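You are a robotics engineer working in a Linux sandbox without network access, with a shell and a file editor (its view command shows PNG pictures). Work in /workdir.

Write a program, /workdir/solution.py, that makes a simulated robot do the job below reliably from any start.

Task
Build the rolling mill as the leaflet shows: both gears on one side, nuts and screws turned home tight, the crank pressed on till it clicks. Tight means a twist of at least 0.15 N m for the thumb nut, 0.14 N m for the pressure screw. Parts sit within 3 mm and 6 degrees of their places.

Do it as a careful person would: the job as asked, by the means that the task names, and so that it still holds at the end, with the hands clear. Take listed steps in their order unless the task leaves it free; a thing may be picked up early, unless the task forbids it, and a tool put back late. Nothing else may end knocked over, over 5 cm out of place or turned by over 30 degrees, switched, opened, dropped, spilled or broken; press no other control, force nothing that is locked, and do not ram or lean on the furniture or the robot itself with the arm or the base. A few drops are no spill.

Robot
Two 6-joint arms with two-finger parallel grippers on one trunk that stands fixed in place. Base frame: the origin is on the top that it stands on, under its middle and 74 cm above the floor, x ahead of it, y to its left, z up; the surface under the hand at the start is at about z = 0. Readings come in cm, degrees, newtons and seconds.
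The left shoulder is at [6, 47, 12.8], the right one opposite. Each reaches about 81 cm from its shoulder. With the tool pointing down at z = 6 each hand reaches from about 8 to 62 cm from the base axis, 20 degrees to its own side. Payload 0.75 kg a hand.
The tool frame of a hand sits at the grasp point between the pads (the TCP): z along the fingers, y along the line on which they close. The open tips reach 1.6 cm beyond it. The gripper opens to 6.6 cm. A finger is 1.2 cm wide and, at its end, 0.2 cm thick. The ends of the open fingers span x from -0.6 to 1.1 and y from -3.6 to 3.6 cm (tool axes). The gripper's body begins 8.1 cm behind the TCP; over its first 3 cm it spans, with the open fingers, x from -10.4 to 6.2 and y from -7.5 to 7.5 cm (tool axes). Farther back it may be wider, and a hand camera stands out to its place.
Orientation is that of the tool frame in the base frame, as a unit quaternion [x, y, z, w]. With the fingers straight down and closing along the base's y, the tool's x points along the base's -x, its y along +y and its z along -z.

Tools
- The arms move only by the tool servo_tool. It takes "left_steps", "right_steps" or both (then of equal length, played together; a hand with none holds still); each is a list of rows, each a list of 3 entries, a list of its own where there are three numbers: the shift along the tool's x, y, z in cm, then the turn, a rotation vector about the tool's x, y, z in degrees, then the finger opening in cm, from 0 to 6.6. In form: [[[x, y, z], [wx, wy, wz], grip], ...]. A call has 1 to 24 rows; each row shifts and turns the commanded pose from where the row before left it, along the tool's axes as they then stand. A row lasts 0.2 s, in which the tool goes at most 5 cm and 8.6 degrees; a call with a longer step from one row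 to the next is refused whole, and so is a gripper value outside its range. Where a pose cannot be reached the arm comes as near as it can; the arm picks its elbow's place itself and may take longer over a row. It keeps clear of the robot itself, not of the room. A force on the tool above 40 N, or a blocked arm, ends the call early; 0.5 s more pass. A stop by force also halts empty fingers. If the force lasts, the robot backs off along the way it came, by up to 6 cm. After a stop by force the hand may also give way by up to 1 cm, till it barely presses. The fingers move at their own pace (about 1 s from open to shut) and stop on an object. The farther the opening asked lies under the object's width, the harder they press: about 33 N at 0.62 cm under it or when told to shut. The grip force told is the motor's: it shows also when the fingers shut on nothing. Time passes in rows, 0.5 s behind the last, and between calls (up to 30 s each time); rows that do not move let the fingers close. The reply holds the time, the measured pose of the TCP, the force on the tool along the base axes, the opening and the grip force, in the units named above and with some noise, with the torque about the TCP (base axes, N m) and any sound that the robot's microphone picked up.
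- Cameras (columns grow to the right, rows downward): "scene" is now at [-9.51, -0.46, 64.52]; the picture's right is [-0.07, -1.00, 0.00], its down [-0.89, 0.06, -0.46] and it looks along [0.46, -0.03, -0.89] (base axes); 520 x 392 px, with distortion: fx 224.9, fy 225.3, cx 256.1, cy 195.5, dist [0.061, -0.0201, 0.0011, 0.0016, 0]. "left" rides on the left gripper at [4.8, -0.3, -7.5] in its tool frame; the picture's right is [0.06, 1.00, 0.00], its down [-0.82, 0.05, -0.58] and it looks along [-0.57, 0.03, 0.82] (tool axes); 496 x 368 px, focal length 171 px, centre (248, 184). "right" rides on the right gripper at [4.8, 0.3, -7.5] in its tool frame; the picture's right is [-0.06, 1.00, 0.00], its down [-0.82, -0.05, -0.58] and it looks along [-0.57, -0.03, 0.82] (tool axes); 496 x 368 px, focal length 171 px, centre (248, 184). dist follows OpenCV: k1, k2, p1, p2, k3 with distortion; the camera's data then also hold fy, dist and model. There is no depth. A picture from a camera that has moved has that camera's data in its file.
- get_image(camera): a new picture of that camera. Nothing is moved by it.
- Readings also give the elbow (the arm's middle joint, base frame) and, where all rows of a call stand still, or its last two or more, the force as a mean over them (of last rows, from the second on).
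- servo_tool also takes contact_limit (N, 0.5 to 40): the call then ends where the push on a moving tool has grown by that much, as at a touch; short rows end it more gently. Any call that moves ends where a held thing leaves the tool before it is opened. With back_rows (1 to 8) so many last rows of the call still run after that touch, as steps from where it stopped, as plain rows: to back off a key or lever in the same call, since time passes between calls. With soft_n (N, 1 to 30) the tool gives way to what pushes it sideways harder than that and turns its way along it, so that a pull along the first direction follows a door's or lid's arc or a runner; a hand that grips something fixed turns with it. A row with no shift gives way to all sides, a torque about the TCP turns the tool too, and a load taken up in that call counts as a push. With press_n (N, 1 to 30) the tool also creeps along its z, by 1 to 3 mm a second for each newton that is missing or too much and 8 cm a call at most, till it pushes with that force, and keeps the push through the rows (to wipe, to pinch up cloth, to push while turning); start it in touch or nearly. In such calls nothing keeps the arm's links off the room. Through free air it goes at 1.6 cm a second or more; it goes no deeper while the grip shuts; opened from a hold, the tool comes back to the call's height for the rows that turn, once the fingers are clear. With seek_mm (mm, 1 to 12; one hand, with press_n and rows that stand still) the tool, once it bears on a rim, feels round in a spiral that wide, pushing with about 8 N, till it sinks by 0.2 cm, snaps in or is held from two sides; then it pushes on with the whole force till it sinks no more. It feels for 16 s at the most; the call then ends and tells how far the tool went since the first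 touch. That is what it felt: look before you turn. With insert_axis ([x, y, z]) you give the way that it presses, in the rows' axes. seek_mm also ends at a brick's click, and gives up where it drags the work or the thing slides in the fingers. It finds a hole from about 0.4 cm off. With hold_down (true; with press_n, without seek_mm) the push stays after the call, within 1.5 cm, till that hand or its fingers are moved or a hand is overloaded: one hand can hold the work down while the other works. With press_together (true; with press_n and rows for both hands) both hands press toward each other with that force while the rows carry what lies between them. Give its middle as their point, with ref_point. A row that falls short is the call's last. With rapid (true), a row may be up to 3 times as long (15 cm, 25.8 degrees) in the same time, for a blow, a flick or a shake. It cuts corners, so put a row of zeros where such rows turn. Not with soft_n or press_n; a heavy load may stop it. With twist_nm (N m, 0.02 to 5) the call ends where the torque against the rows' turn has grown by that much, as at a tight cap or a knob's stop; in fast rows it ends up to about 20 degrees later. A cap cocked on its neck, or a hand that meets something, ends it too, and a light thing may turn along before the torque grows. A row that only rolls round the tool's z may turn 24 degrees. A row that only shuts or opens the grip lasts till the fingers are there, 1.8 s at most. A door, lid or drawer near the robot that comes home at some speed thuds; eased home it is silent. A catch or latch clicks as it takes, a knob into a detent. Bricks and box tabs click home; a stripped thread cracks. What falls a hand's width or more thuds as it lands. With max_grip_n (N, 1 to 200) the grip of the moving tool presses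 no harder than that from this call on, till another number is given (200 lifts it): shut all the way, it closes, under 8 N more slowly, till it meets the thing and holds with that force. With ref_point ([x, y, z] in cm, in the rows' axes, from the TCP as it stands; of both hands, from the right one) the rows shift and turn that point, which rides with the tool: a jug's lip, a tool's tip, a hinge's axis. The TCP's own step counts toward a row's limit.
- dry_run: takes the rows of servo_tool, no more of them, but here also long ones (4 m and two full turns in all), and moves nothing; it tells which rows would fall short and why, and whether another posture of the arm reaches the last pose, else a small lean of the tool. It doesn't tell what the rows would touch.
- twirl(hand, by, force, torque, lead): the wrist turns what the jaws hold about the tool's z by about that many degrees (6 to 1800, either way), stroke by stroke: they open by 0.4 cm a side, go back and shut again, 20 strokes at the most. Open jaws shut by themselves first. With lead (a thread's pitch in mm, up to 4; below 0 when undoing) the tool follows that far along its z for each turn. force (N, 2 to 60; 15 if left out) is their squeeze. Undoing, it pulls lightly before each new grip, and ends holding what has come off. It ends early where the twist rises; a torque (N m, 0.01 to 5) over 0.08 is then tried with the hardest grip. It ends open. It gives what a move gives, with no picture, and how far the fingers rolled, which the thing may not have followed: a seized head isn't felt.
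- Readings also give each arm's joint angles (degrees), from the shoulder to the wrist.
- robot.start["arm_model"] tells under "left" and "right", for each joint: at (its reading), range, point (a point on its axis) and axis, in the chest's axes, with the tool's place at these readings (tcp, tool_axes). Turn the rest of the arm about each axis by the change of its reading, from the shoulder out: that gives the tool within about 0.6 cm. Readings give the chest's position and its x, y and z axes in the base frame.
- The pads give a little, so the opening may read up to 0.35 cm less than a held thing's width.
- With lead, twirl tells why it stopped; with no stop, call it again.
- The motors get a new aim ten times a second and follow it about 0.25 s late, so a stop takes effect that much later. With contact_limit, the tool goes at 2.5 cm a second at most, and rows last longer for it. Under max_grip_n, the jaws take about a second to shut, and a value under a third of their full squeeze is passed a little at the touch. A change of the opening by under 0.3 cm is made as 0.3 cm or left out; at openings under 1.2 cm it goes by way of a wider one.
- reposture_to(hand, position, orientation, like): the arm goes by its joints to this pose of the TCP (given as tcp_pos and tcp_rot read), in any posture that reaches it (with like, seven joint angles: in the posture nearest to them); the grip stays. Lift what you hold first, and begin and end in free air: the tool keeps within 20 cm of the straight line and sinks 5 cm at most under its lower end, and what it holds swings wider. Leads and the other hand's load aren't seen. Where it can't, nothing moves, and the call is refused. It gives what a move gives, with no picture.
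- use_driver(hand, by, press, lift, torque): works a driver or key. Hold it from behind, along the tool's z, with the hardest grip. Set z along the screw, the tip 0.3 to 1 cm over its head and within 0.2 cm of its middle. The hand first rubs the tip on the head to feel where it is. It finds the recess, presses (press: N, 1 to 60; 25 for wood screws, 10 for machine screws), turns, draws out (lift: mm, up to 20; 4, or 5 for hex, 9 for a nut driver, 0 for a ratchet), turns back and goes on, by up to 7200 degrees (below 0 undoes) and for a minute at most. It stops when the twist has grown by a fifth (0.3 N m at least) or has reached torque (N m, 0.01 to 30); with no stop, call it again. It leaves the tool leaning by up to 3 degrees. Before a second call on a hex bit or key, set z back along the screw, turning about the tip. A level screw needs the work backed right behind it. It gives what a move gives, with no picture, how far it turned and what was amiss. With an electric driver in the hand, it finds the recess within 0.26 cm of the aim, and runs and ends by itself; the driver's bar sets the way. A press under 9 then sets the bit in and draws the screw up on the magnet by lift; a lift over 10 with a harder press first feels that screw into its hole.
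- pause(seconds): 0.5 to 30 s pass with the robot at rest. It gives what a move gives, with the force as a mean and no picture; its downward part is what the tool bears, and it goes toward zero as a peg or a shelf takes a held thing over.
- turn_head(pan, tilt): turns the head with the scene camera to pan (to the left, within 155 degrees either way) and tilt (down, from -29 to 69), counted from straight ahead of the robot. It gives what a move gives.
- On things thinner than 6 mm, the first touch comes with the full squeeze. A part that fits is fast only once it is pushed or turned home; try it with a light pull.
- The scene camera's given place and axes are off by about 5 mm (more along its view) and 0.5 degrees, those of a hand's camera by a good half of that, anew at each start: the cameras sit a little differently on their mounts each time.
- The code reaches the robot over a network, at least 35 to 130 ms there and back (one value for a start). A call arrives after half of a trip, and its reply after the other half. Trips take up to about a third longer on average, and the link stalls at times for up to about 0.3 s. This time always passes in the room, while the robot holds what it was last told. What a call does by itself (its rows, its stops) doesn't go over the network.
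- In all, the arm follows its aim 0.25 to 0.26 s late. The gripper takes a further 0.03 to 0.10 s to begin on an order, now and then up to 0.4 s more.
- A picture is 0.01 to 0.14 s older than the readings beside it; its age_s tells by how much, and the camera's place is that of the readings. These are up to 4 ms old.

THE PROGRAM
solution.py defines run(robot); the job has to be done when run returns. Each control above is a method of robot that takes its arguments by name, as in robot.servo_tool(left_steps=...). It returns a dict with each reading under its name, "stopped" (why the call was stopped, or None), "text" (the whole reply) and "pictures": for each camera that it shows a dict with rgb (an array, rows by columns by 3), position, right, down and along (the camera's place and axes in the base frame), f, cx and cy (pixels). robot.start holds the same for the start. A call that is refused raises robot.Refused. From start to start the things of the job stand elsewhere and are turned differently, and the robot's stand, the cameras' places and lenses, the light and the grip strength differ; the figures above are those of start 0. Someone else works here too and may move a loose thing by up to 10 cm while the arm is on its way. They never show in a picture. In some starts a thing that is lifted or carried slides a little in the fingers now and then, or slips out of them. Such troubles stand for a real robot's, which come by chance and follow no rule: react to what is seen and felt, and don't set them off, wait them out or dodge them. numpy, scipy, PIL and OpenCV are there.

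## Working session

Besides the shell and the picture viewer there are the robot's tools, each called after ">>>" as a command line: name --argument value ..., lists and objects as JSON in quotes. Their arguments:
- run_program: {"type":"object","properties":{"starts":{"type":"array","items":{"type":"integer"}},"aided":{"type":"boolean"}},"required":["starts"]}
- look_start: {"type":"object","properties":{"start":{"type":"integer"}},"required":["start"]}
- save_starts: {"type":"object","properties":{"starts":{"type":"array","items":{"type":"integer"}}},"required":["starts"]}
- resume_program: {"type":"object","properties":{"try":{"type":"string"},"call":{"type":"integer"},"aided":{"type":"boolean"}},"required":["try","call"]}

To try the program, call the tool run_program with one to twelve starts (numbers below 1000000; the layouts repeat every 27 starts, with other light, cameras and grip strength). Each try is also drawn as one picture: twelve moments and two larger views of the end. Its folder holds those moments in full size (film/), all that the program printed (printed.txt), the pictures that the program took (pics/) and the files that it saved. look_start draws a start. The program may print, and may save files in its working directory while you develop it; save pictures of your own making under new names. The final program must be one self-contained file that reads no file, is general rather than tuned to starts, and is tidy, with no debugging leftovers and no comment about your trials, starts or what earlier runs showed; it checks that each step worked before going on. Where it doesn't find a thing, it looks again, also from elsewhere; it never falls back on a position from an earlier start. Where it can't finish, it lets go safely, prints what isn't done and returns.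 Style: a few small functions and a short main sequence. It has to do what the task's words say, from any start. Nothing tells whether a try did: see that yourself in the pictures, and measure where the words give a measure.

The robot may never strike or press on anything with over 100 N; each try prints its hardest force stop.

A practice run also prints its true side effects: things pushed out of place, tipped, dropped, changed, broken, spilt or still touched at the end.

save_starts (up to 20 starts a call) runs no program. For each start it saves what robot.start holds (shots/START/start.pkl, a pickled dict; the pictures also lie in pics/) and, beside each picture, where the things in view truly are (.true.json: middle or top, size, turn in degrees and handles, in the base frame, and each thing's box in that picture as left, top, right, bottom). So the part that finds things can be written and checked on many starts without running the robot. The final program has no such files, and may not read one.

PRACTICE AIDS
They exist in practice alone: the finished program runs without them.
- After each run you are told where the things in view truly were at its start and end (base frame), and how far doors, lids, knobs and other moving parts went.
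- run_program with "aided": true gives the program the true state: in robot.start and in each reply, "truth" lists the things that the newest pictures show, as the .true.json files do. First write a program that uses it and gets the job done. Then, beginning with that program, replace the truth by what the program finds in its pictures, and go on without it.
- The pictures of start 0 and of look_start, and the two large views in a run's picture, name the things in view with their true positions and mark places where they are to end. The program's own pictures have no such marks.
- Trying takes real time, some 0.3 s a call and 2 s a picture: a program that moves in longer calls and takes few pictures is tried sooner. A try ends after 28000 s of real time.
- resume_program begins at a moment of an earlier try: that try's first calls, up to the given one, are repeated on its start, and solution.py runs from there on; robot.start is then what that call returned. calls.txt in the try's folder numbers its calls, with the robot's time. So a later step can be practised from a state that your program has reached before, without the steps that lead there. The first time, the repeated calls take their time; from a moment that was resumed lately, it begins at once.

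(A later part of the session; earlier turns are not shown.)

```bash
cd /workdir; ls; wc -l src/*.py exp/h.py exp/e1[0-2].py; cat build.sh
```

```text
build.sh
data.py
exp
explib.py
geo.py
kin.py
lib.py
mont.py
old
parts.py
pics
putmlp.py
runs
shots
solution.py
src
start0
t1.py
t10.py
t11.py
t12.py
t13.py
t14.py
t15.py
t16.py
t17.py
t18.py
t19.py
t2.py
t20.py
t21.py
t22.py
t23.py
t24.py
t25.py
t26.py
t27.py
t28.py
t29.py
t3.py
t30.py
t31.py
t32.py
t33.py
t34.py
t35.py
t4.py
t5.py
t6.py
t7.py
t8.py
t9.py
v
vw.py
  139 src/a_geom.py
   83 src/b_models.py
  213 src/c_vision.py
  199 src/d_arm.py
   55 src/dev.py
  116 src/e_find.py
  165 src/f_plan.py
  138 src/g_bench.py
  149 src/h_skills.py
   62 exp/h.py
   12 exp/e10.py
    7 exp/e11.py
   32 exp/e12.py
 1370 total
#!/bin/bash
# build.sh exp.py : development build; without argument: the final program
cd /workdir
if [ -z "$1" ]; then cat src/[a-z]_*.py > solution.py; else cat src/[a-y]_*.py src/dev.py "$@" > solution.py; fi
cat src/[a-y]_*.py src/dev.py > lib.py
python3 -c "import ast;ast.parse(open('solution.py').read())"
```

```bash
cd /workdir; cat src/a_geom.py src/b_models.py
```

```text
"""Builds the rolling mill with two arms. Lengths are in cm; poses are 4x4 matrices."""
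from collections import namedtuple
from functools import lru_cache
from itertools import islice, product

import cv2
import numpy as np
from scipy import ndimage
from scipy.optimize import least_squares
from scipy.spatial import ConvexHull
from scipy.spatial.transform import Rotation

# ---------------------------------------------------------------- geometry

X, Y, Z = np.eye(3)
RNG = np.random.default_rng(0)


class Trouble(Exception):
    """A step did not work."""


def norm(v):
    return np.linalg.norm(v, axis=-1)


def unit(v):
    return np.asarray(v, float) / np.maximum(norm(v), 1e-12)[..., None]


def angle(a, b):
    return np.degrees(np.arccos(np.clip(unit(a) @ unit(b), -1, 1)))


def pose(p=(0, 0, 0), R=np.eye(3)):
    T = np.eye(4)
    T[:3, :3], T[:3, 3] = R, p
    return T


def twist(d):
    """The pose for a shift and a rotation vector."""
    return pose(d[:3], cv2.Rodrigues(np.array(d[3:], float))[0])


def untwist(T):
    return np.r_[T[:3, 3], Rotation.from_matrix(T[:3, :3]).as_rotvec()]


def shift(x=0, y=0, z=0):
    return pose([x, y, z])


def turn(x=0, y=0, z=0):
    return twist(np.radians([0, 0, 0, x, y, z]))


def inv(T):
    return pose(-T[:3, :3].T @ T[:3, 3], T[:3, :3].T)


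def move(T, points):
    return np.asarray(points, float) @ T[:3, :3].T + T[:3, 3]


def spins(axis, step):
    return [turn(*axis * a) for a in range(0, 360, step)]


def axes(p, z, y):
    """The pose at p with this z axis and its y axis as near to y as can be."""
    x = unit(np.cross(y, z))
    return pose(p, np.c_[x, np.cross(unit(z), x), unit(z)])


def box(xs, ys, zs):
    return np.array([[x, y, z] for x in xs for y in ys for z in zs], float)


def prism(polygon, span, axis):
    return np.vstack([np.insert(np.array(polygon, float), axis, s, 1) for s in span])


def rod(radii, span, axis=2, at=(0, 0), sides=20):
    a = np.arange(sides) * 2 * np.pi / sides
    ring = np.c_[np.cos(a), np.sin(a)] * 2 / (1 + np.cos(np.pi / sides))
    return np.vstack([prism(ring * r + at, [s], axis) for r, s in zip(np.broadcast_to(radii, len(span)), span)])


def mirrored(solids, axis):
    return solids + [s * (1 - 2 * np.eye(3)[axis]) for s in solids]


class Shape:
    """A union of convex solids, each of one colour, with points sampled along its edges."""

    def __init__(self, solids, colours=0, step=.2):
        self.solids, self.corners, self.colours = solids, np.vstack(solids), np.broadcast_to(colours, len(solids))
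        self.centre = (self.corners.min(0) + self.corners.max(0)) / 2
        self.radius = norm(self.corners - self.centre).max()
        self.planes, rows = [], []
        for corners in solids:
            hull = ConvexHull(corners)
            normals = hull.equations[:, :3]
            self.planes.append(np.unique(hull.equations.round(5), axis=0))
            for (f, k), g in np.ndenumerate(hull.neighbors):
                if g > f and normals[f] @ normals[g] < .9999:
                    a, b = corners[np.delete(hull.simplices[f], k)]
                    n = max(1, round(norm(b - a) / step))
                    rows += [[a + (i + .5) / n * (b - a), unit(b - a), normals[f], normals[g]] for i in range(n)]
        p, t, n1, n2 = np.array(rows).transpose(1, 0, 2)
        cos = (n1 * n2).sum(1)[:, None]
        d1, d2 = .02 * unit(cos * n1 - n2), .02 * unit(cos * n2 - n1)
        c1, c2, e1, e2 = (self.depth(p + d) > 0 for d in (d1 + n1 / 200, d2 + n2 / 200, n1 / 40 - d1, n2 / 40 - d2))
        keep = (~c1 & ~c2) | (~c1 & e1) | (~c2 & e2)
        self.edges = np.stack([p, t, n1, n2], 1)[keep]
        self.skin = np.vstack([self.corners, self.edges[:, 0]])
        self.girth = len(self.seen_from(self.centre + [20, 30, 60])[0])

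    def depth(self, points):
        """How deep each point lies inside (negative outside)."""
        return np.max([-(points @ q[:, :3].T + q[:, 3]).max(1) for q in self.planes], 0)

    def hides(self, eye, points):
        hit = np.zeros(len(points), bool)
        for q in self.planes:
            rate = (points - eye) @ q[:, :3].T
            t = -(q[:, :3] @ eye + q[:, 3] + .015) / np.where(np.abs(rate) < 1e-9, 1e-9, rate)
            hit |= np.where(rate < 0, t, 0).max(1).clip(0) < np.where(rate >= 0, t, 1).min(1).clip(max=1)
        return hit

    def seen_from(self, eye):
        """The edge samples that show from there, and which of them are rims."""
        p, _, n1, n2 = self.edges.transpose(1, 0, 2)
        a, b = (n1 * (eye - p)).sum(1), (n2 * (eye - p)).sum(1)
        k = np.flatnonzero((a * b < 0) | (((n1 * n2).sum(1) < .7) & (np.maximum(a, b) > 0)))
        k = k[~self.hides(eye, p[k])]
        return self.edges[k], (a * b < 0)[k]


# ---------------------------------------------------------------- the kit and the hand

def flanges(z0, z1):
    return mirrored(mirrored([box([1.555, 1.9], [1.07, 1.35], [z0, z1])], 1), 0)


def bearing_solids():
    groove = [(0, .92), (.39, 1.02), (.68, 1.31), (.78, 1.7)]
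    wall = [(.78, 0), (1.555, 0), (1.555, 3.4), (1.03, 3.4), (.78, 3.1)]
    halves = [wall] + [[(p[0], 0), (q[0], 0), p, q] for p, q in zip(groove, groove[1:])]
    return mirrored([prism(h, [-1.35, 1.35], 1) for h in halves], 0) + flanges(0, 3.4)


def roller_solids(end):
    return [rod(1.7, [-2.9, 2.9], 1), rod(.75, [end, 6.08], 1, sides=14), rod(1.77, [6.08, 7.22], 1)]


def frame_solids():
    rounding = ((0, .35), (.1, .1), (.35, 0), (1.05, 0), (1.3, .1), (1.4, .35))
    plate = np.vstack([box([e - 7.5, 7.5 - e], [e - 6.6, 6.6 - e], [z]) for z, e in rounding])
    cheek = [box([-3.58, 3.58], [3.43, 5.37], [1.4, 7])] + mirrored([box([1.62, 3.58], [3.43, 5.37], [7, 15.6])], 0)
    pins = [rod(.3 if x * y < 0 else .25, [15.6, 17.8 if x * y < 0 else 16.6], 2, (x, y), 10)
            for x in (-2.6, 2.6) for y in (-4.4, 4.4)]
    return [plate, box([-3, 3], [-3.43, 3.43], [1.4, 5.2])] + mirrored(cheek, 1) + pins


def cradles():
    return mirrored([box([x + s * .85, x + s * 1.55], [3.6, 5.2], [.8, 3.2]) for x in (-8.5, -2) for s in (-1, 1)], 1)


TABLE, WOOD, BRONZE, BRASS, BLACK, PALE, RED, TEAL = range(8)
SHAPES = {
    'table': Shape([box([-7, 80], [-62, 62], [-3, 0])], TABLE, 20),
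    'frame': Shape(frame_solids(), [TEAL] * 8 + [PALE] * 4, .3),
    'fittings board': Shape([box([-13, 13], [-10.5, 10.5], [0, .8])]
                            + [rod(1.2, [.8, 3], 2, (9.5, y), 12) for y in (.8, 7.2)], WOOD, .4),
    'roller board': Shape([box([-12, 12], [-9.5, 9.5], [0, .8])] + cradles(), WOOD, .4),
    'leaflet': Shape([prism([(-9.65, 0), (-9.35, 0), (5, 26.5), (4.7, 26.5)], [-21, 21], 1),
                      box([-9.4, 9.65], [-21, 21], [0, .3])], PALE, .6),
    'robot': Shape([rod(5, [0, 4]), rod(3.8, [4, 9]), np.vstack([rod(3, [9]), rod(3, [40], 2, (-6, 0))])] + mirrored(
        [move(shift(6, 47) @ turn(z=22.5), rod(10.6, [0, 1], sides=8)), rod([6.5, 6.5, 6], [1, 8, 16], 2, (6, 47), 12)], 1),
        BLACK, .5),
    'bearing': Shape(bearing_solids(), BRONZE, .15),
    'block': Shape([box([-1.555, 1.555], [-1.35, 1.35], [1, 2.2]), box([-.75, .75], [-1.35, 1.35], [0, 1])]
                   + flanges(1, 2.2), BLACK, .15),
    'drive roller': Shape(roller_solids(-6.17) + [rod(.56, [-7.7, -6.17], 1, sides=12)], [PALE, PALE, BLACK, PALE]),
    'top roller': Shape(roller_solids(-5.8), [PALE, PALE, BLACK]),
    'bridge': Shape([box([-1.36, 1.36], [-3.3, 3.3], [0, 1.4])] + mirrored(
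        [box([-3.6, 3.6], [3.3, 5.5], [0, 1.4]), rod(.82, [1.4, 1.8], 2, (0, 4.4), 16)], 1), [TEAL] + [TEAL, BRASS] * 2),
    'nut': Shape([rod(.8, [0, .35], sides=16), rod(1.1, [.35, 1.41], sides=16)]
                 + [rod(.3, [z, z + .03], sides=8) for z in (-.03, 1.41)], BRASS, .15),
    'screw': Shape([rod(.3, [0, 4.72], sides=10), rod(1.45, [4.72, 5.8]), rod(1.22, [5.8, 5.97])], [PALE, PALE, RED], .15),
    'crank': Shape([rod(1.17, [0, 2.05]), box([1, 6.75], [-.73, .73], [1.13, 1.84]),
                    rod([.8, 1.17, 1.17, .8], [1.9, 2.2, 6.95, 7.25], 2, (6, 0), 16)], [BLACK, BLACK, RED]),
}

FINGER = np.vstack([box([-.15, .88], [0, .06], [1.63]), box([-1.52, 1.67], [.38, 2.06], [-2.53])])
FINGER_ROOT = np.vstack([rod(1, [.38, 6], 1, (.9, -3.8), 12), box([-2.1], [.25, 6], [-3.2]),
                         box([-2.5, 1.9], [.2, 6], [-7])])


def fingers(opening, solids=(FINGER, FINGER_ROOT)):
    return mirrored([s + Y * opening / 2 for s in solids], 1)


@lru_cache(None)
def hand(opening):
    """What a hand can bump into things with: fingers, rail, two cameras and wrist."""
    root = box([-2.4, 2.8], [.4, 2.7], [-5.5, -8])
    finger = [np.vstack([FINGER, box([-.25, .95], [.22], [1.6])]), np.vstack([FINGER[4:], root])]
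    body = [box([-2.7, 2.7], [-7.5, 7.5], [-7.7, -12]), box([2.7, 6.3], [-1.9, 1.9], [-7.3, -11]),
            box([-11.6, -2.7], [-2.3, 2.3], [-8.3, -14]), rod(4, [-12, -23], sides=8)]
    return Shape(fingers(opening, finger) + body, BLACK, .45)


def fingertips(opening):
    """The edges of the fingers that show clearly in their own hand's camera."""
    tips = Shape(fingers(opening, [FINGER]), BLACK, .1)
    x, y, z = tips.edges[:, 0].T
    tips.edges = tips.edges[(z > -2.2) & ~((x > .9) & (np.abs(y) < opening / 2 + .39) & (z < .9))]
    return tips
```

```bash
cd /workdir; cat src/c_vision.py
```

```text
# ---------------------------------------------------------------- pictures

# A small colour model: from a pixel's hue and brightness, against the table's, to the shares of the eight materials.
COLOUR_FEATURES = np.float32([
    [-.66, -1.02, .15, -2.14, -.24, 2.08, -.43, .54, -.76, -1.68],
    [-5.58, .26, -3.41, -2.01, -2.01, -2.85, .44, -3.97, -1.71, 1.7],
    [1.7, 4.19, -3.28, 1.7, 4.33, -2.11, 7.15, -4.34, -8.34, -.98],
    [.3, 2.56, -4, -1.13, -.14, -.8, -2.15, -2.46, -.17, -.78],
    [-.51, .3, -.3, .07, -.3, .31, .08, .46, .3, .28],
    [.12, .42, -.41, .18, .21, .03, -.2, 0, .2, -.36],
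])
COLOUR_CLASSES = np.float32([
    [-2.5, 5, 3.4, -.5, -3.5, -1.7, -5.2, 2.1, -6.2, -3.9],
    [0, -2.7, -2.3, -.9, 1.2, 4.6, 2.3, -2.8, 1.6, 1.3],
    [-3.1, -1.7, -4.3, 1.4, .1, 1, -2.3, -3.8, -.1, 3.6],
    [-2.3, -4.9, -1.7, 1.3, -1.5, -2.5, -1.3, 1.9, 2.1, 1.6],
    [2.7, .6, 2.3, 1.7, -.1, 1.6, 4.6, -.2, 1.7, .7],
    [3.2, 1.9, 2.1, -4, 2.3, -.7, .7, .9, -.7, -1],
    [1.5, 1.3, -2.3, -.6, 4.6, -1, .9, -.4, -.8, -.7],
    [.5, .5, 2.9, 1.5, -3.1, -1.4, .3, 2.3, 2.4, -1.6],
])


def colour_shares(image, wood):
    r, g, b = np.float32(np.log(image + 4) - wood).reshape(-1, 3).T
    light = np.float32([1, 3 * (wood[0] - wood[2] - .4), 3 * (wood.mean() - 4.8)]) @ COLOUR_FEATURES[[0, 4, 5]]
    hidden = COLOUR_FEATURES[1:4].T @ [r - b, 2 * r - 3 * g + b, (r + g + b) / 3] + light[:, None]
    odds = np.exp(COLOUR_CLASSES @ np.tanh(hidden))
    return (odds / odds.sum(0)).reshape(8, *image.shape[:2])


def sample(image, uv):
    uv = np.asarray(uv, np.float32)
    values = cv2.remap(image, uv.reshape(len(uv), -1, 2), None, cv2.INTER_LINEAR)
    return values.reshape(uv.shape[:-1] + image.shape[2:])


class Picture:
    """A picture with its camera's pose T; `free` marks the pixels that the hand does not cover."""

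    def __init__(self, data):
        R = Rotation.from_matrix(np.c_[data['right'], data['down'], data['along']]).as_matrix()
        self.T, self.rgb = pose(data['position'], R), data['rgb']
        self.f = np.array([data['f'], data.get('fy', data['f'])])
        self.c = np.array([data['cx'], data['cy']]) - .5
        self.dist = np.array(data.get('dist', np.zeros(5)), float)
        self.smooth = cv2.GaussianBlur(self.rgb.astype(np.float32), (0, 0), .6)
        self.free = np.ones(self.rgb.shape[:2], np.uint8)
        self.shares = None

    def wood_tone(self):
        """The colour of the lit table top, against which all other colours are judged."""
        uv = self.project(np.mgrid[0:45:.5, -40:40:.5, :1].reshape(3, -1).T)[:, None]
        tone = np.log(sample(self.smooth, uv)[sample(self.free, uv) > 0] + 4)
        tone = tone[np.abs(tone[:, 0] - tone[:, 2] - .65) < .55]
        return np.median(tone[tone.mean(1) > np.percentile(tone.mean(1), 60)], 0)

    def read_colours(self, wood):
        """Nothing can be told of black parts in front of the black robot."""
        self.shares = colour_shares(self.smooth, wood)
        self.shares[BLACK, self.silhouette(SHAPES['robot'].solids, pose()) > 0] = .5

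    def project(self, points):
        p = (points - self.T[:3, 3]) @ self.T[:3, :3]
        xy = p[:, :2] / np.maximum(p[:, 2:], .1)
        if self.dist.any():
            k1, k2, p1, p2, _ = self.dist
            r = np.minimum((xy ** 2).sum(1, keepdims=True), 4)
            xy = xy * (1 + r * (k1 + r * k2) + 2 * xy @ [[p2], [p1]]) + r * [p2, p1]
        return xy * self.f + self.c

    def sees(self, points):
        return sample(self.free, self.project(points)[:, None])[:, 0] > 0

    def paint(self, shape, T):
        """The shape's colour at each pixel of a window round it (-1 beside it), and the window's corner."""
        points = move(T, shape.corners)
        uv = self.project(points).clip(-400, 900)
        corner, cuts = np.floor(uv.min(0)) - 4, np.cumsum([0] + [len(s) for s in shape.solids])
        window = np.full((np.ceil(uv.max(0)) - corner + 5).astype(int)[::-1], -1, np.int16)
        pixels = np.round((uv - corner) * 8).astype(np.int32)
        for k in np.argsort(-np.add.reduceat(norm(points - self.T[:3, 3]), cuts[:-1]) / np.diff(cuts)):
            cv2.fillConvexPoly(window, cv2.convexHull(pixels[cuts[k]:cuts[k + 1]]), int(shape.colours[k]), shift=3)
        return window, corner

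    def silhouette(self, solids, T):
        mask = np.zeros_like(self.free)
        for corners in solids:
            points = move(T, corners)
            if ((points - self.T[:3, 3]) @ self.T[:3, 2]).max() > .3:
                uv = np.round(self.project(points).clip(-3000, 3000) * 8).astype(np.int32)
                cv2.fillConvexPoly(mask, cv2.convexHull(uv), 1, shift=3)
        return mask

    def crop(self, corner, size, colours):
        """A window of the free pixels and of these colours' shares."""
        return [cv2.warpAffine(layer, np.c_[np.eye(2), -corner], tuple(map(int, size[::-1])), flags=cv2.INTER_NEAREST)
                for layer in [self.free] + [self.shares[colour] for colour in colours]]

    def votes(self, shape, T, offsets):
        """For each offset of the shape: the pixels in it that have its colour, less those that have not."""
        window, corner = self.paint(shape, T)
        centre = move(T, shape.centre)
        shifts = self.project(centre + offsets) - self.project(centre[None])
        r = min(int(np.abs(shifts).max()) + 1, 80)
        free, *shares = self.crop(corner - r, np.add(window.shape, 2 * r), set(shape.colours))
        total = sum(cv2.matchTemplate((2 * share - 1) * free, np.float32(window == colour), cv2.TM_CCORR)
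                    for colour, share in zip(set(shape.colours), shares))
        return sample(total, shifts[:, None] + r)[:, 0]

    def outline(self, shape, T, others=()):
        """The shape's visible edge points, their pixels, their outward normals there and which are rims."""
        eye = self.T[:3, 3]
        edges, rim = shape.seen_from(move(inv(T), eye))
        if not len(edges):
            return np.zeros((0, 3)), np.zeros((0, 2)), np.zeros((0, 2)), rim
        p, t, n1, n2 = edges.transpose(1, 0, 2)
        uv, along, out = (self.project(move(T, p + .05 * d)) for d in (0, t, n1 + n2))
        normals = unit(along - uv) @ [[0, 1], [-1, 0]]
        normals *= np.where((normals * (out - uv)).sum(1) < 0, -1, 1)[:, None]
        depth = (move(T, p) - eye) @ self.T[:3, 2]
        ok = (depth > 1) & (norm(along - uv) * depth > .01 * self.f[0]) & self.sees(move(T, p))
        for other in others:
            ok &= ~other.shape.hides(move(inv(other.T), eye), move(inv(other.T) @ T, p))
        return p[ok], uv[ok], normals[ok], rim[ok]

    def nearest_edges(self, uv, normals, rim, colours, reach):
        """How far along each normal the nearest step in the picture lies, and how clear it is (0 to 1)."""
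        r = max(2.5 * reach, 2)
        d = np.arange(-r - 1.5, r + 1.51, .5)
        lines = uv[:, None] + d[:, None] * normals[:, None]
        side = (normals @ [[0, 1], [-1, 0]])[:, None]
        profile = sum(sample(self.smooth, lines + k * side) for k in (-1, 0, 1)) / 3
        g = norm(profile[:, 3:-1] - profile[:, 1:-3]) * (sample(self.free, lines[:, 2:-2]) > 0)
        before, here, after = g[:, :-2], g[:, 1:-1], g[:, 2:]
        clear = (here >= after) * (here > before) * here ** 2 / (here ** 2 + 25)
        weight = np.exp(-.3 * (d[3:-3] / reach) ** 2)
        if self.shares is not None:
            own = sum(sample(self.shares[colour], lines) for colour in set(colours))
            weight = weight * (1 + 3 * rim[:, None] * (own[:, :-6] - own[:, 6:]).clip(-.2, 1))
        k = np.arange(len(uv)), (clear * weight).argmax(1)
        fine = .25 * (before - after)[k] / np.minimum((before - 2 * here + after)[k], -1e-6)
        return d[3:-3][k[1]] + fine.clip(-.5, .5), clear[k]


Fit = namedtuple('Fit', 'T match evidence')  # match: the share of rims found; evidence: all edges found, less those missed


def fit(pictures, shape, T, spread=(2, 2, 2, .15, .15, .15), reaches=(4, 3, 2, 1.5, 1, 1), others=(), pivot=None):
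    """Moves the shape from about T onto the pictures' edges. The spread of its shift and turn is along the pivot's axes."""
    P = inv(T) @ (pose(move(T, shape.centre)) if pivot is None else pivot)
    start, prior = T @ P, np.diag(1 / np.square(spread))
    for reach in reaches:
        rows = []
        for picture in pictures:
            p, uv, normals, rim = picture.outline(shape, T, others)
            if len(p):
                C, p = inv(picture.T) @ T @ P, move(inv(P), p)
                seen = move(C, p)
                a = normals * picture.f / seen[:, 2:]
                G = np.c_[a, -(a * seen[:, :2]).sum(1) / seen[:, 2]] @ C[:3, :3]
                rows.append((np.c_[G, np.cross(p, G)], *picture.nearest_edges(uv, normals, rim, shape.colours, reach), rim))
        if sum(row[3].sum() for row in rows) < 10:
            return Fit(T, 0, 0)
        J, gap, clear, rim = map(np.concatenate, zip(*rows))
        off, step = untwist(inv(start) @ T @ P), np.zeros(6)
        for _ in range(4):
            weight = clear / (reach ** 2 + ((gap - J @ step) / .4) ** 2)
            step = np.linalg.solve(J.T @ (J * weight[:, None]) + prior, J.T @ (weight * gap) - prior @ off)
        T = T @ P @ twist(step) @ inv(P)
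    miss = np.abs(gap - J @ step)
    return Fit(T, np.mean((clear * (miss < .7))[rim]), np.sum(clear * (miss < 1) - .25) / (shape.girth * len(pictures)))


def contrast(pictures, shape, T):
    """How much more of the shape's colours there is in its outline than round it, up to 1."""
    sums = np.zeros((2, 2))
    for picture in pictures:
        window, corner = picture.paint(shape, T)
        free, *shares = picture.crop(corner, window.shape, set(shape.colours))
        near, far = (cv2.dilate(np.uint8(window >= 0), np.ones((k, k), np.uint8)) for k in (3, 9))
        own = sum(share * (window == colour) for colour, share in zip(set(shape.colours), shares))
        sums += [[(mask * free * values).sum(), (mask * free).sum()]
                 for mask, values in ((window >= 0, own), (far - near, sum(shares)))]
    return np.subtract(*(sums[:, 0] / (sums[:, 1] + 1)))


def lattice(reach, step):
    return np.stack(np.meshgrid(*(np.arange(-(r // step), r // step + 1) * step for r in reach)), -1).reshape(-1, 3)


def best_pose(pictures, shape, guesses, offsets, keep=4, **options):
    """Tries each guess with each offset by its colours and fits the best of them. Gives pose and score."""
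    votes = np.array([sum(picture.votes(shape, T, offsets) for picture in pictures) for T in guesses])
    fits = [fit(pictures, shape, pose(offsets[votes[k].argmax()]) @ guesses[k], **options)
            for k in np.argsort(-votes.max(1))[:keep]]
    return max(((f.T, (f.evidence + contrast(pictures, shape, f.T)) / 2) for f in fits), key=lambda found: found[1])


def colour_spots(pictures, colours, size, grid, known):
    """The places in a grid that most pictures show in these colours, the likeliest first. Known things are left out."""
    points, total, weights = grid.reshape(-1, 3), 0, 0
    for picture in pictures:
        uv = picture.project(points).reshape(len(grid), -1, 2)
        explained = picture.silhouette([move(t.T, s) for t in known for s in t.shape.solids], pose())
        weight = sample(picture.free * (1 - cv2.dilate(explained, np.ones((5, 5), np.uint8))), uv).ravel()
        weight = weight / np.maximum(norm(points - picture.T[:3, 3]), 20) ** 3
        total, weights = total + weight * sample(picture.shares[colours].sum(0), uv).ravel(), weights + weight
    value = (total / (weights + .3 * 20. ** -3)) ** 2
    value = ndimage.gaussian_filter(value.reshape(grid.shape[:3]), size / norm(points[1] - points[0]), mode='constant')
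    peaks = np.flatnonzero((value == ndimage.maximum_filter(value, 5)) & (value > .08))
    return points[peaks[np.argsort(-value.ravel()[peaks])]]
```

```bash
cd /workdir; cat src/d_arm.py src/e_find.py
```

```text
# ---------------------------------------------------------------- the arms

UPPER_ARM, FOREARM, HAND, ELBOW_OFFSET = 30.594, 30., 19.97, np.arctan(.2)
LOWEST, HIGHEST, SLACK = np.radians([[-170, -101, 24, -160, 9, -170], [170, 68, 176, 160, 124, 170], [2, 2, 9, 8, 3, 5]])
DEAD_BAND = np.radians([.15, .62, .36, .15, .18, .2])
CALIBRATION_SPREAD = np.r_[np.radians([1.2, .5, .5, 3, 2, 2.5]), .8, .6, .1, np.radians([.2, .2]),
                           .04, .04, .04, np.radians([.15, .15, .15])]
OPEN, PAD = 6.6, np.array([.37, 0, .93])


def about(axis, radians):
    return cv2.Rodrigues(axis * radians)[0]


def down(x, y, z, heading=0, lean=0):
    """A tool pose with the fingers down, leaning by `lean` toward `heading`, where its camera looks."""
    return shift(x, y, z) @ turn(z=heading) @ turn(y=180 - lean)


class Arm:
    """One arm. It learns where its tool truly is, and leads each joint through its friction."""

    def __init__(self, robot, side):
        self.robot, self.side, self.sign = robot, side, 1 if side == 'left' else -1
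        self.shoulder = np.add(robot.start['chest position'], robot.start['arm_model'][side]['point'][1])
        self.errors, self.sightings = np.zeros(len(CALIBRATION_SPREAD)), []
        self.note(robot.start)
        self.aim, self.goal, self.droop, self.way = self.q, self.q, np.zeros(6), np.zeros(6)
        self.grip, self.load, self.width, self.wood = OPEN, None, 0, None
        self.told_mount = self.mount = inv(self.forward(self.q)) @ Picture(robot.start['pictures'][side]).T

    # Kinematics as read from the motors.

    def forward(self, q):
        waist, forearm = about(Z, q[0]), about(Y, q[1] + q[2])
        wrist = self.elbow(q) + waist @ forearm[:, 2] * FOREARM
        R = waist @ forearm @ about(Z, q[3]) @ about(Y, q[4]) @ about(Z, q[5])
        return pose(wrist + HAND * R[:, 2], R)

    def elbow(self, q):
        return self.shoulder + about(Z, q[0]) @ about(Y, q[1] + ELBOW_OFFSET)[:, 2] * UPPER_ARM

    def backward(self, T, near):
        """The joint angles for a tool pose, with the wrist turned like `near`."""
        x, y, z = wrist = T[:3, 3] - HAND * T[:3, 2] - self.shoulder
        bend = np.arccos(np.clip((wrist @ wrist - UPPER_ARM ** 2 - FOREARM ** 2) / (2 * UPPER_ARM * FOREARM), -1, 1))
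        lift = np.arctan2(np.hypot(x, y), z) - np.arctan2(FOREARM * np.sin(bend), UPPER_ARM + FOREARM * np.cos(bend))
        R = (about(Z, np.arctan2(y, x)) @ about(Y, lift + bend)).T @ T[:3, :3]
        sign = 1 if R[0, 2] * np.cos(near[3]) + R[1, 2] * np.sin(near[3]) >= 0 else -1
        roll, pitch = np.arctan2(sign * R[1, 2], sign * R[0, 2]), sign * np.arccos(np.clip(R[2, 2], -1, 1))
        rest = (about(Z, roll) @ about(Y, pitch)).T @ R
        return np.array([np.arctan2(y, x), lift - ELBOW_OFFSET, bend + ELBOW_OFFSET, roll, pitch,
                         np.arctan2(rest[1, 0], rest[0, 0])])

    # True kinematics: the joints' zero errors, their sag and a shift of the base are added.

    def joint_errors(self, q, errors):
        reach = np.sin(q[1] + q[2])
        return errors[:6] + np.r_[0, errors[9] * (reach + np.sin(q[1] + ELBOW_OFFSET) - 1.3), errors[10] * (reach - .8), 0, 0, 0]

    def tool_at(self, q, errors):
        return pose(errors[6:9]) @ self.forward(q + self.joint_errors(q, errors))

    def camera_at(self, q, errors):
        return self.tool_at(q, errors) @ self.mount @ twist(errors[11:])

    def joints_for(self, T, near=np.zeros(6)):
        q = self.backward(pose(-self.errors[6:9]) @ T, near)
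        return q - self.joint_errors(q - self.errors[:6], self.errors)

    def within_reach(self, q, slack=0):
        """Inside the joints' ranges or no farther out than now, with the left elbow kept in from the wall."""
        inside = (np.minimum(LOWEST, self.goal - .01) + slack < q) & (q < np.maximum(HIGHEST, self.goal + .01) - slack)
        return inside.all() and self.elbow(q)[1] < max(abs(self.shoulder[1]) + 8, self.elbow(self.goal)[1] + .2)

    @property
    def tool(self):
        return self.tool_at(self.q, self.errors)

    def calibrate(self, q, camera, at):
        """Learns the errors from one more true camera pose, which was measured on a thing at `at`."""
        self.sightings.append((q, inv(camera) @ pose(at), pose(-np.array(at))))

        def misfit(errors):
            gaps = [untwist(A @ self.camera_at(joints, errors) @ B) for joints, B, A in self.sightings]
            return np.r_[np.ravel(gaps / np.repeat([.05, .004], 3)), errors / CALIBRATION_SPREAD]
        self.errors = least_squares(misfit, self.errors, x_scale=CALIBRATION_SPREAD, loss='soft_l1', f_scale=2,
                                    max_nfev=6).x

    # Readings and pictures.

    def note(self, reply):
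        self.reply, self.opening = reply, reply[self.side + '_opening']
        T = pose(reply[self.side + '_tcp_pos'], Rotation.from_quat(reply[self.side + '_tcp_rot']).as_matrix())
        self.q = self.backward(T, np.radians(reply[self.side + '_joint angles'][1:]) * -self.sign)
        return reply

    def look(self):
        picture = Picture(self.robot.get_image(camera=self.side)['pictures'][self.side])
        picture.q = self.backward(picture.T @ inv(self.told_mount), self.q)
        picture.T, picture.tool = self.camera_at(picture.q, self.errors), self.tool_at(picture.q, self.errors)
        covered = picture.silhouette(fingers(self.opening), picture.T @ inv(self.mount))
        covered[310:] = 1
        picture.free = cv2.erode(1 - covered, np.ones((5, 5), np.uint8), borderValue=0)
        self.wood = picture.wood_tone() if self.wood is None else self.wood
        picture.read_colours(self.wood)
        return picture

    def find_mount(self):
        """Measures where the camera truly sits on the hand, from the open fingers' edges."""
        picture = self.look()
        picture.T, picture.free, picture.shares = self.mount, np.ones_like(picture.free), None
        hand, match, _ = fit([picture], fingertips(self.opening), pose(), (.3, .3, .3, .004, .004, .004),
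                          (10, 8, 8, 6, 6, 4, 3, 2, 1.5, 1, 1), pivot=pose())
        self.mount = inv(hand) @ self.mount
        return match

    # Motion.

    def line(self, start, T, step):
        """Joint angles along the straight way from the joint angles `start` to the tool pose T."""
        end, begin = self.joints_for(T, start), self.tool_at(start, self.errors)[:3, 3]
        count = int(max(norm(T[:3, 3] - begin) / step, np.degrees(np.abs(end - start)).max() / min(6, 4 * step))) + 1
        path = []
        for t in np.arange(1, count + 1) / count:
            q = start + t * (end - start)
            path.append(self.joints_for(pose(begin + t * (T[:3, 3] - begin), self.tool_at(q, self.errors)[:3, :3]), q))
        return path

    def path(self, start, poses, step):
        path = [start]
        for T in poses:
            path += self.line(path[-1], T, step)
        return path[1:]

    def rows_to(self, aim):
        """The servo rows that take the commanded pose to these joint angles."""
        start, end = self.forward(self.aim), self.forward(aim)
        d = untwist(inv(start) @ end)
        count = int(max(norm(d[:3]) / 4.9, np.degrees(norm(d[3:])) / 8.5)) + 1
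        self.aim = aim
        return [[(about(d[3:], -k / count) @ d[:3] / count).tolist(), np.degrees(d[3:] / count).tolist(), self.grip]
                for k in range(count)]

    def follow(self, path, free=True, **options):
        """Moves through joint angles. After a move in free air it learns how far the arm droops."""
        rows = []
        for q in path:
            self.way = np.clip(self.way + np.degrees(q - self.goal) / .15, -1, 1)
            rows += self.rows_to(q - self.droop + DEAD_BAND * self.way)
            self.goal = q
        arrived = self.play(rows, **options)
        if free and arrived:
            self.droop, self.goal = self.droop + np.clip(self.q - self.goal, -.03, .03), self.q
        return arrived

    def play(self, rows, **options):
        """Tells whether all rows ran. After a stop, the robot has set the commanded pose to where the arm stands."""
        for k in range(0, len(rows), 24):
            if self.note(self.robot.servo_tool(**{self.side + '_steps': rows[k:k + 24]}, **options))['stopped']:
                self.aim, self.goal, self.way = self.q, self.q, np.zeros(6)
                return False
        return True

    def go(self, *poses, step=3., **options):
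        path = self.path(self.goal, poses, step)
        if not all(self.within_reach(q) for q in path):
            raise Trouble(f'the {self.side} arm cannot reach there')
        return self.follow(path, **options)

    def set_grip(self, opening, **options):
        self.grip = float(np.clip(opening, 0, OPEN))
        self.play([[[0, 0, 0], [0, 0, 0], self.grip]], **options)

    def roll(self, degrees, rate=24, **options):
        """Turns the last joint alone. Tells whether it got there."""
        count = int(abs(degrees) / rate) + 1
        self.aim, self.goal = (q + [0, 0, 0, 0, 0, np.radians(degrees)] for q in (self.aim, self.goal))
        return self.play([[[0, 0, 0], [0, 0, degrees / count], self.grip]] * count, **options)

    def offset(self, T):
        """How far the load, or else the pads, are from where the tool pose T would have them."""
        return ((self.tool - T) @ np.r_[self.load.T[:3, 3] if self.load else PAD, 1])[:3]

    def aim_at(self, T, way, tolerance=.035):
        """Comes up to a pose along `way`, again and again till the joints' friction leaves the tool on that line."""
        side = unit(np.cross(way, T[:3, 3] - self.shoulder))
        for k in range(12):
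            droop = self.droop
            self.go(pose(.5 * side - 1.6 * way) @ T, pose(-.6 * way) @ T, T, step=.7)
            self.droop = droop + (self.droop - droop) * max(.35, 1 / (k + 1))
            if norm(np.cross(self.offset(T), way)) < tolerance + .004 * k and abs(self.offset(T) @ way) < .15:
                return

    def check_load(self):
        if self.load and abs(self.opening - self.width + .1) > .35:
            kind, self.load = self.load.kind, None
            raise Trouble(f'the {kind} is not in the fingers')


# ---------------------------------------------------------------- finding things

class Thing:
    def __init__(self, kind, T, score=1, shape=None):
        self.kind, self.shape, self.T, self.score = kind, shape or SHAPES[kind], T, score

    @property
    def centre(self):
        return move(self.T, self.shape.centre)

    def holds(self, points, margin=0):
        return self.shape.depth(move(inv(self.T), points)) > -margin


LEVEL = (2, 2, 2, 1e-4, 1e-4, .15)
Look = namedtuple('Look', 'colours size mark ups alike')
LOOKS = {  # the colours, size and place of a patch that marks a part; what points up at rest; turns that change nothing
    'crank': Look([RED], .9, (6, 0, 4.6), [Y, -Y], [pose()]),
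    'bridge': Look([TEAL, BRASS], 2, (0, 0, .7), [Z, -Z], spins(Z, 180)),
    'drive roller': Look([PALE], 1.2, (0, 0, 0), [Z], spins(Y, 15)),
    'top roller': Look([PALE], 1.2, (0, 0, 0), [Z], spins(Y, 15)),
    'bearing': Look([BRONZE], 1, (0, 0, 1.7), [Z, -Z, X, Y], spins(Z, 180)),
    'nut': Look([BRASS], .6, (0, 0, .8), [Z, -Z, X], spins(Z, 15)),
    'block': Look([BLACK], .9, (0, 0, 1.4), [Z, -Z, X, Y, unit([.87, 0, 1])], spins(Z, 180)),
    'screw': Look([PALE, RED], .7, (0, 0, 5.3), [Z, -Z, X], spins(Z, 15)),
}


def raised(up):
    """The turn that makes this direction of a shape point up."""
    return inv(axes((0, 0, 0), up, Y if abs(up[1]) < .5 else Z))


def distinct(kind, poses):
    """These poses without those that are turned like an earlier one."""
    alike, kept = np.array(LOOKS[kind].alike)[:, :3, :3], []
    for T in poses:
        if all((T[:3, :3] @ alike * K[:3, :3]).sum((1, 2)).max() < 2.98 for K in kept):
            kept.append(T)
    return kept


def nearest_views(pictures, point, count=5):
    seeing = [p for p in pictures if p.sees(point + box(*[[-1.3, 1.3]] * 3)).all()]
    return sorted(seeing, key=lambda p: norm(p.T[:3, 3] - point))[:count]


def identify(kind, pictures, spot, *hints):
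    """The pose that best explains a spot as this kind of part: at rest, or else tilted."""
    look, shape, views = LOOKS[kind], SHAPES[kind], nearest_views(pictures, spot)
    if not views:
        return Thing(kind, pose(spot), 0)
    reach = max(1.25, 1.5 * look.size)
    offsets = lattice((reach, reach, reach), reach / 4.1)
    mark = pose(look.mark)
    rests = [distinct(kind, [pose(spot) @ S @ raised(up) @ inv(mark) for S in spins(Z, 15)]) for up in look.ups]
    found = [best_pose(views, shape, guesses, offsets, spread=LEVEL) for guesses in rests]
    T, score = max(found, key=lambda f: f[1])
    tilts = [F @ mark @ turn(*RNG.normal(0, 20, 3)) @ inv(mark) for F, _ in found + [(T, 0)] * 3 for _ in range(20)]
    tilted, better = max(best_pose(views, shape, tilts, offsets / 2, 6), best_pose(views, shape, [T, *hints], offsets / 4),
                         key=lambda f: f[1])
    return Thing(kind, tilted, better) if better > score + .02 else Thing(kind, T, score)


def find(kind, count, pictures, known):
    """Up to so many parts of a kind, among things that are known already."""
    look, found, known = LOOKS[kind], [], [thing for thing in known if thing.shape.colours[0] not in (TABLE, WOOD)]
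    grid = np.mgrid[-6:52:.5, -42:42:.5, .5:7.1:.5].transpose(1, 2, 3, 0)
    for spot in colour_spots(pictures, look.colours, look.size, grid, known)[:count + 5]:
        if not any(t.holds([spot], .3)[0] and t.score > .45 for t in found):
            found.append(identify(kind, pictures, spot))
    best = []
    for thing in sorted(found, key=lambda t: -t.score):
        if thing.score > .25 and -.5 < move(thing.T, thing.shape.corners)[:, 2].min() < 1.6 and not any(other.holds([thing.centre, move(thing.T, look.mark)]).any() for other in known + best):
            best.append(thing)
    return best[:count]


def name_rollers(rollers, pictures):
    """The drive roller is the one with a splined end."""
    if len(rollers) < 2:
        return []
    spline = Shape(SHAPES['drive roller'].solids[-1:], PALE)
    top, drive = sorted(rollers, key=lambda r: contrast(nearest_views(pictures, move(r.T, spline.centre)), spline, r.T))
    return [top, Thing('drive roller', drive.T, drive.score)]


def is_gone(thing, pictures):
    views = nearest_views(pictures, thing.centre)
    return len(views) > 1 and best_pose(views, thing.shape, [thing.T], lattice((.3, .3, 0), .1))[1] < .25


def refind(thing, pictures, doubt, **options):
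    """Fits a thing that is within about so many centimetres along each axis of where it is believed to be."""
    middle = pose(thing.centre)
    guesses = [middle @ turn(*RNG.normal(0, [doubt[2], doubt[2], 3 * doubt[0] - 2 * doubt[2]])) @ inv(middle) @ thing.T for _ in range(8)]
    T, _ = best_pose(pictures, thing.shape, guesses, lattice(doubt, doubt[0] / 6), reaches=(6, 4, 3, 2, 1.5, 1), **options)
    return max((fit(pictures, thing.shape, start, **options) for start in (T, thing.T)), key=lambda f: f.match + f.evidence)


FIXTURES = {  # where to search for the big things: middle and reach of the search, and turns
    'frame': ((18, 0), (12, 12), range(-90, 90, 10)),
    'fittings board': ((14, -23), (8, 8), range(-180, 180, 10)),
    'roller board': ((14, 23), (8, 8), range(-180, 180, 10)),
    'leaflet': ((46, 0), (8, 24), range(-36, 37, 12)),
}


def find_fixture(kind, picture):
    middle, reach, yaws = FIXTURES[kind]
    guesses = [pose(p + [*middle, 0]) @ turn(z=yaw) for p in lattice((*reach, 0), 4) for yaw in yaws]
    T, score = best_pose([picture], SHAPES[kind], guesses, lattice((2, 2, 0), .4), 999 if kind == 'leaflet' else 8,
                         spread=(5, 5, 1e-3, 1e-4, 1e-4, .2), reaches=(8, 6, 4, 3, 2, 1, 1))
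    return Thing(kind, T, score)
```

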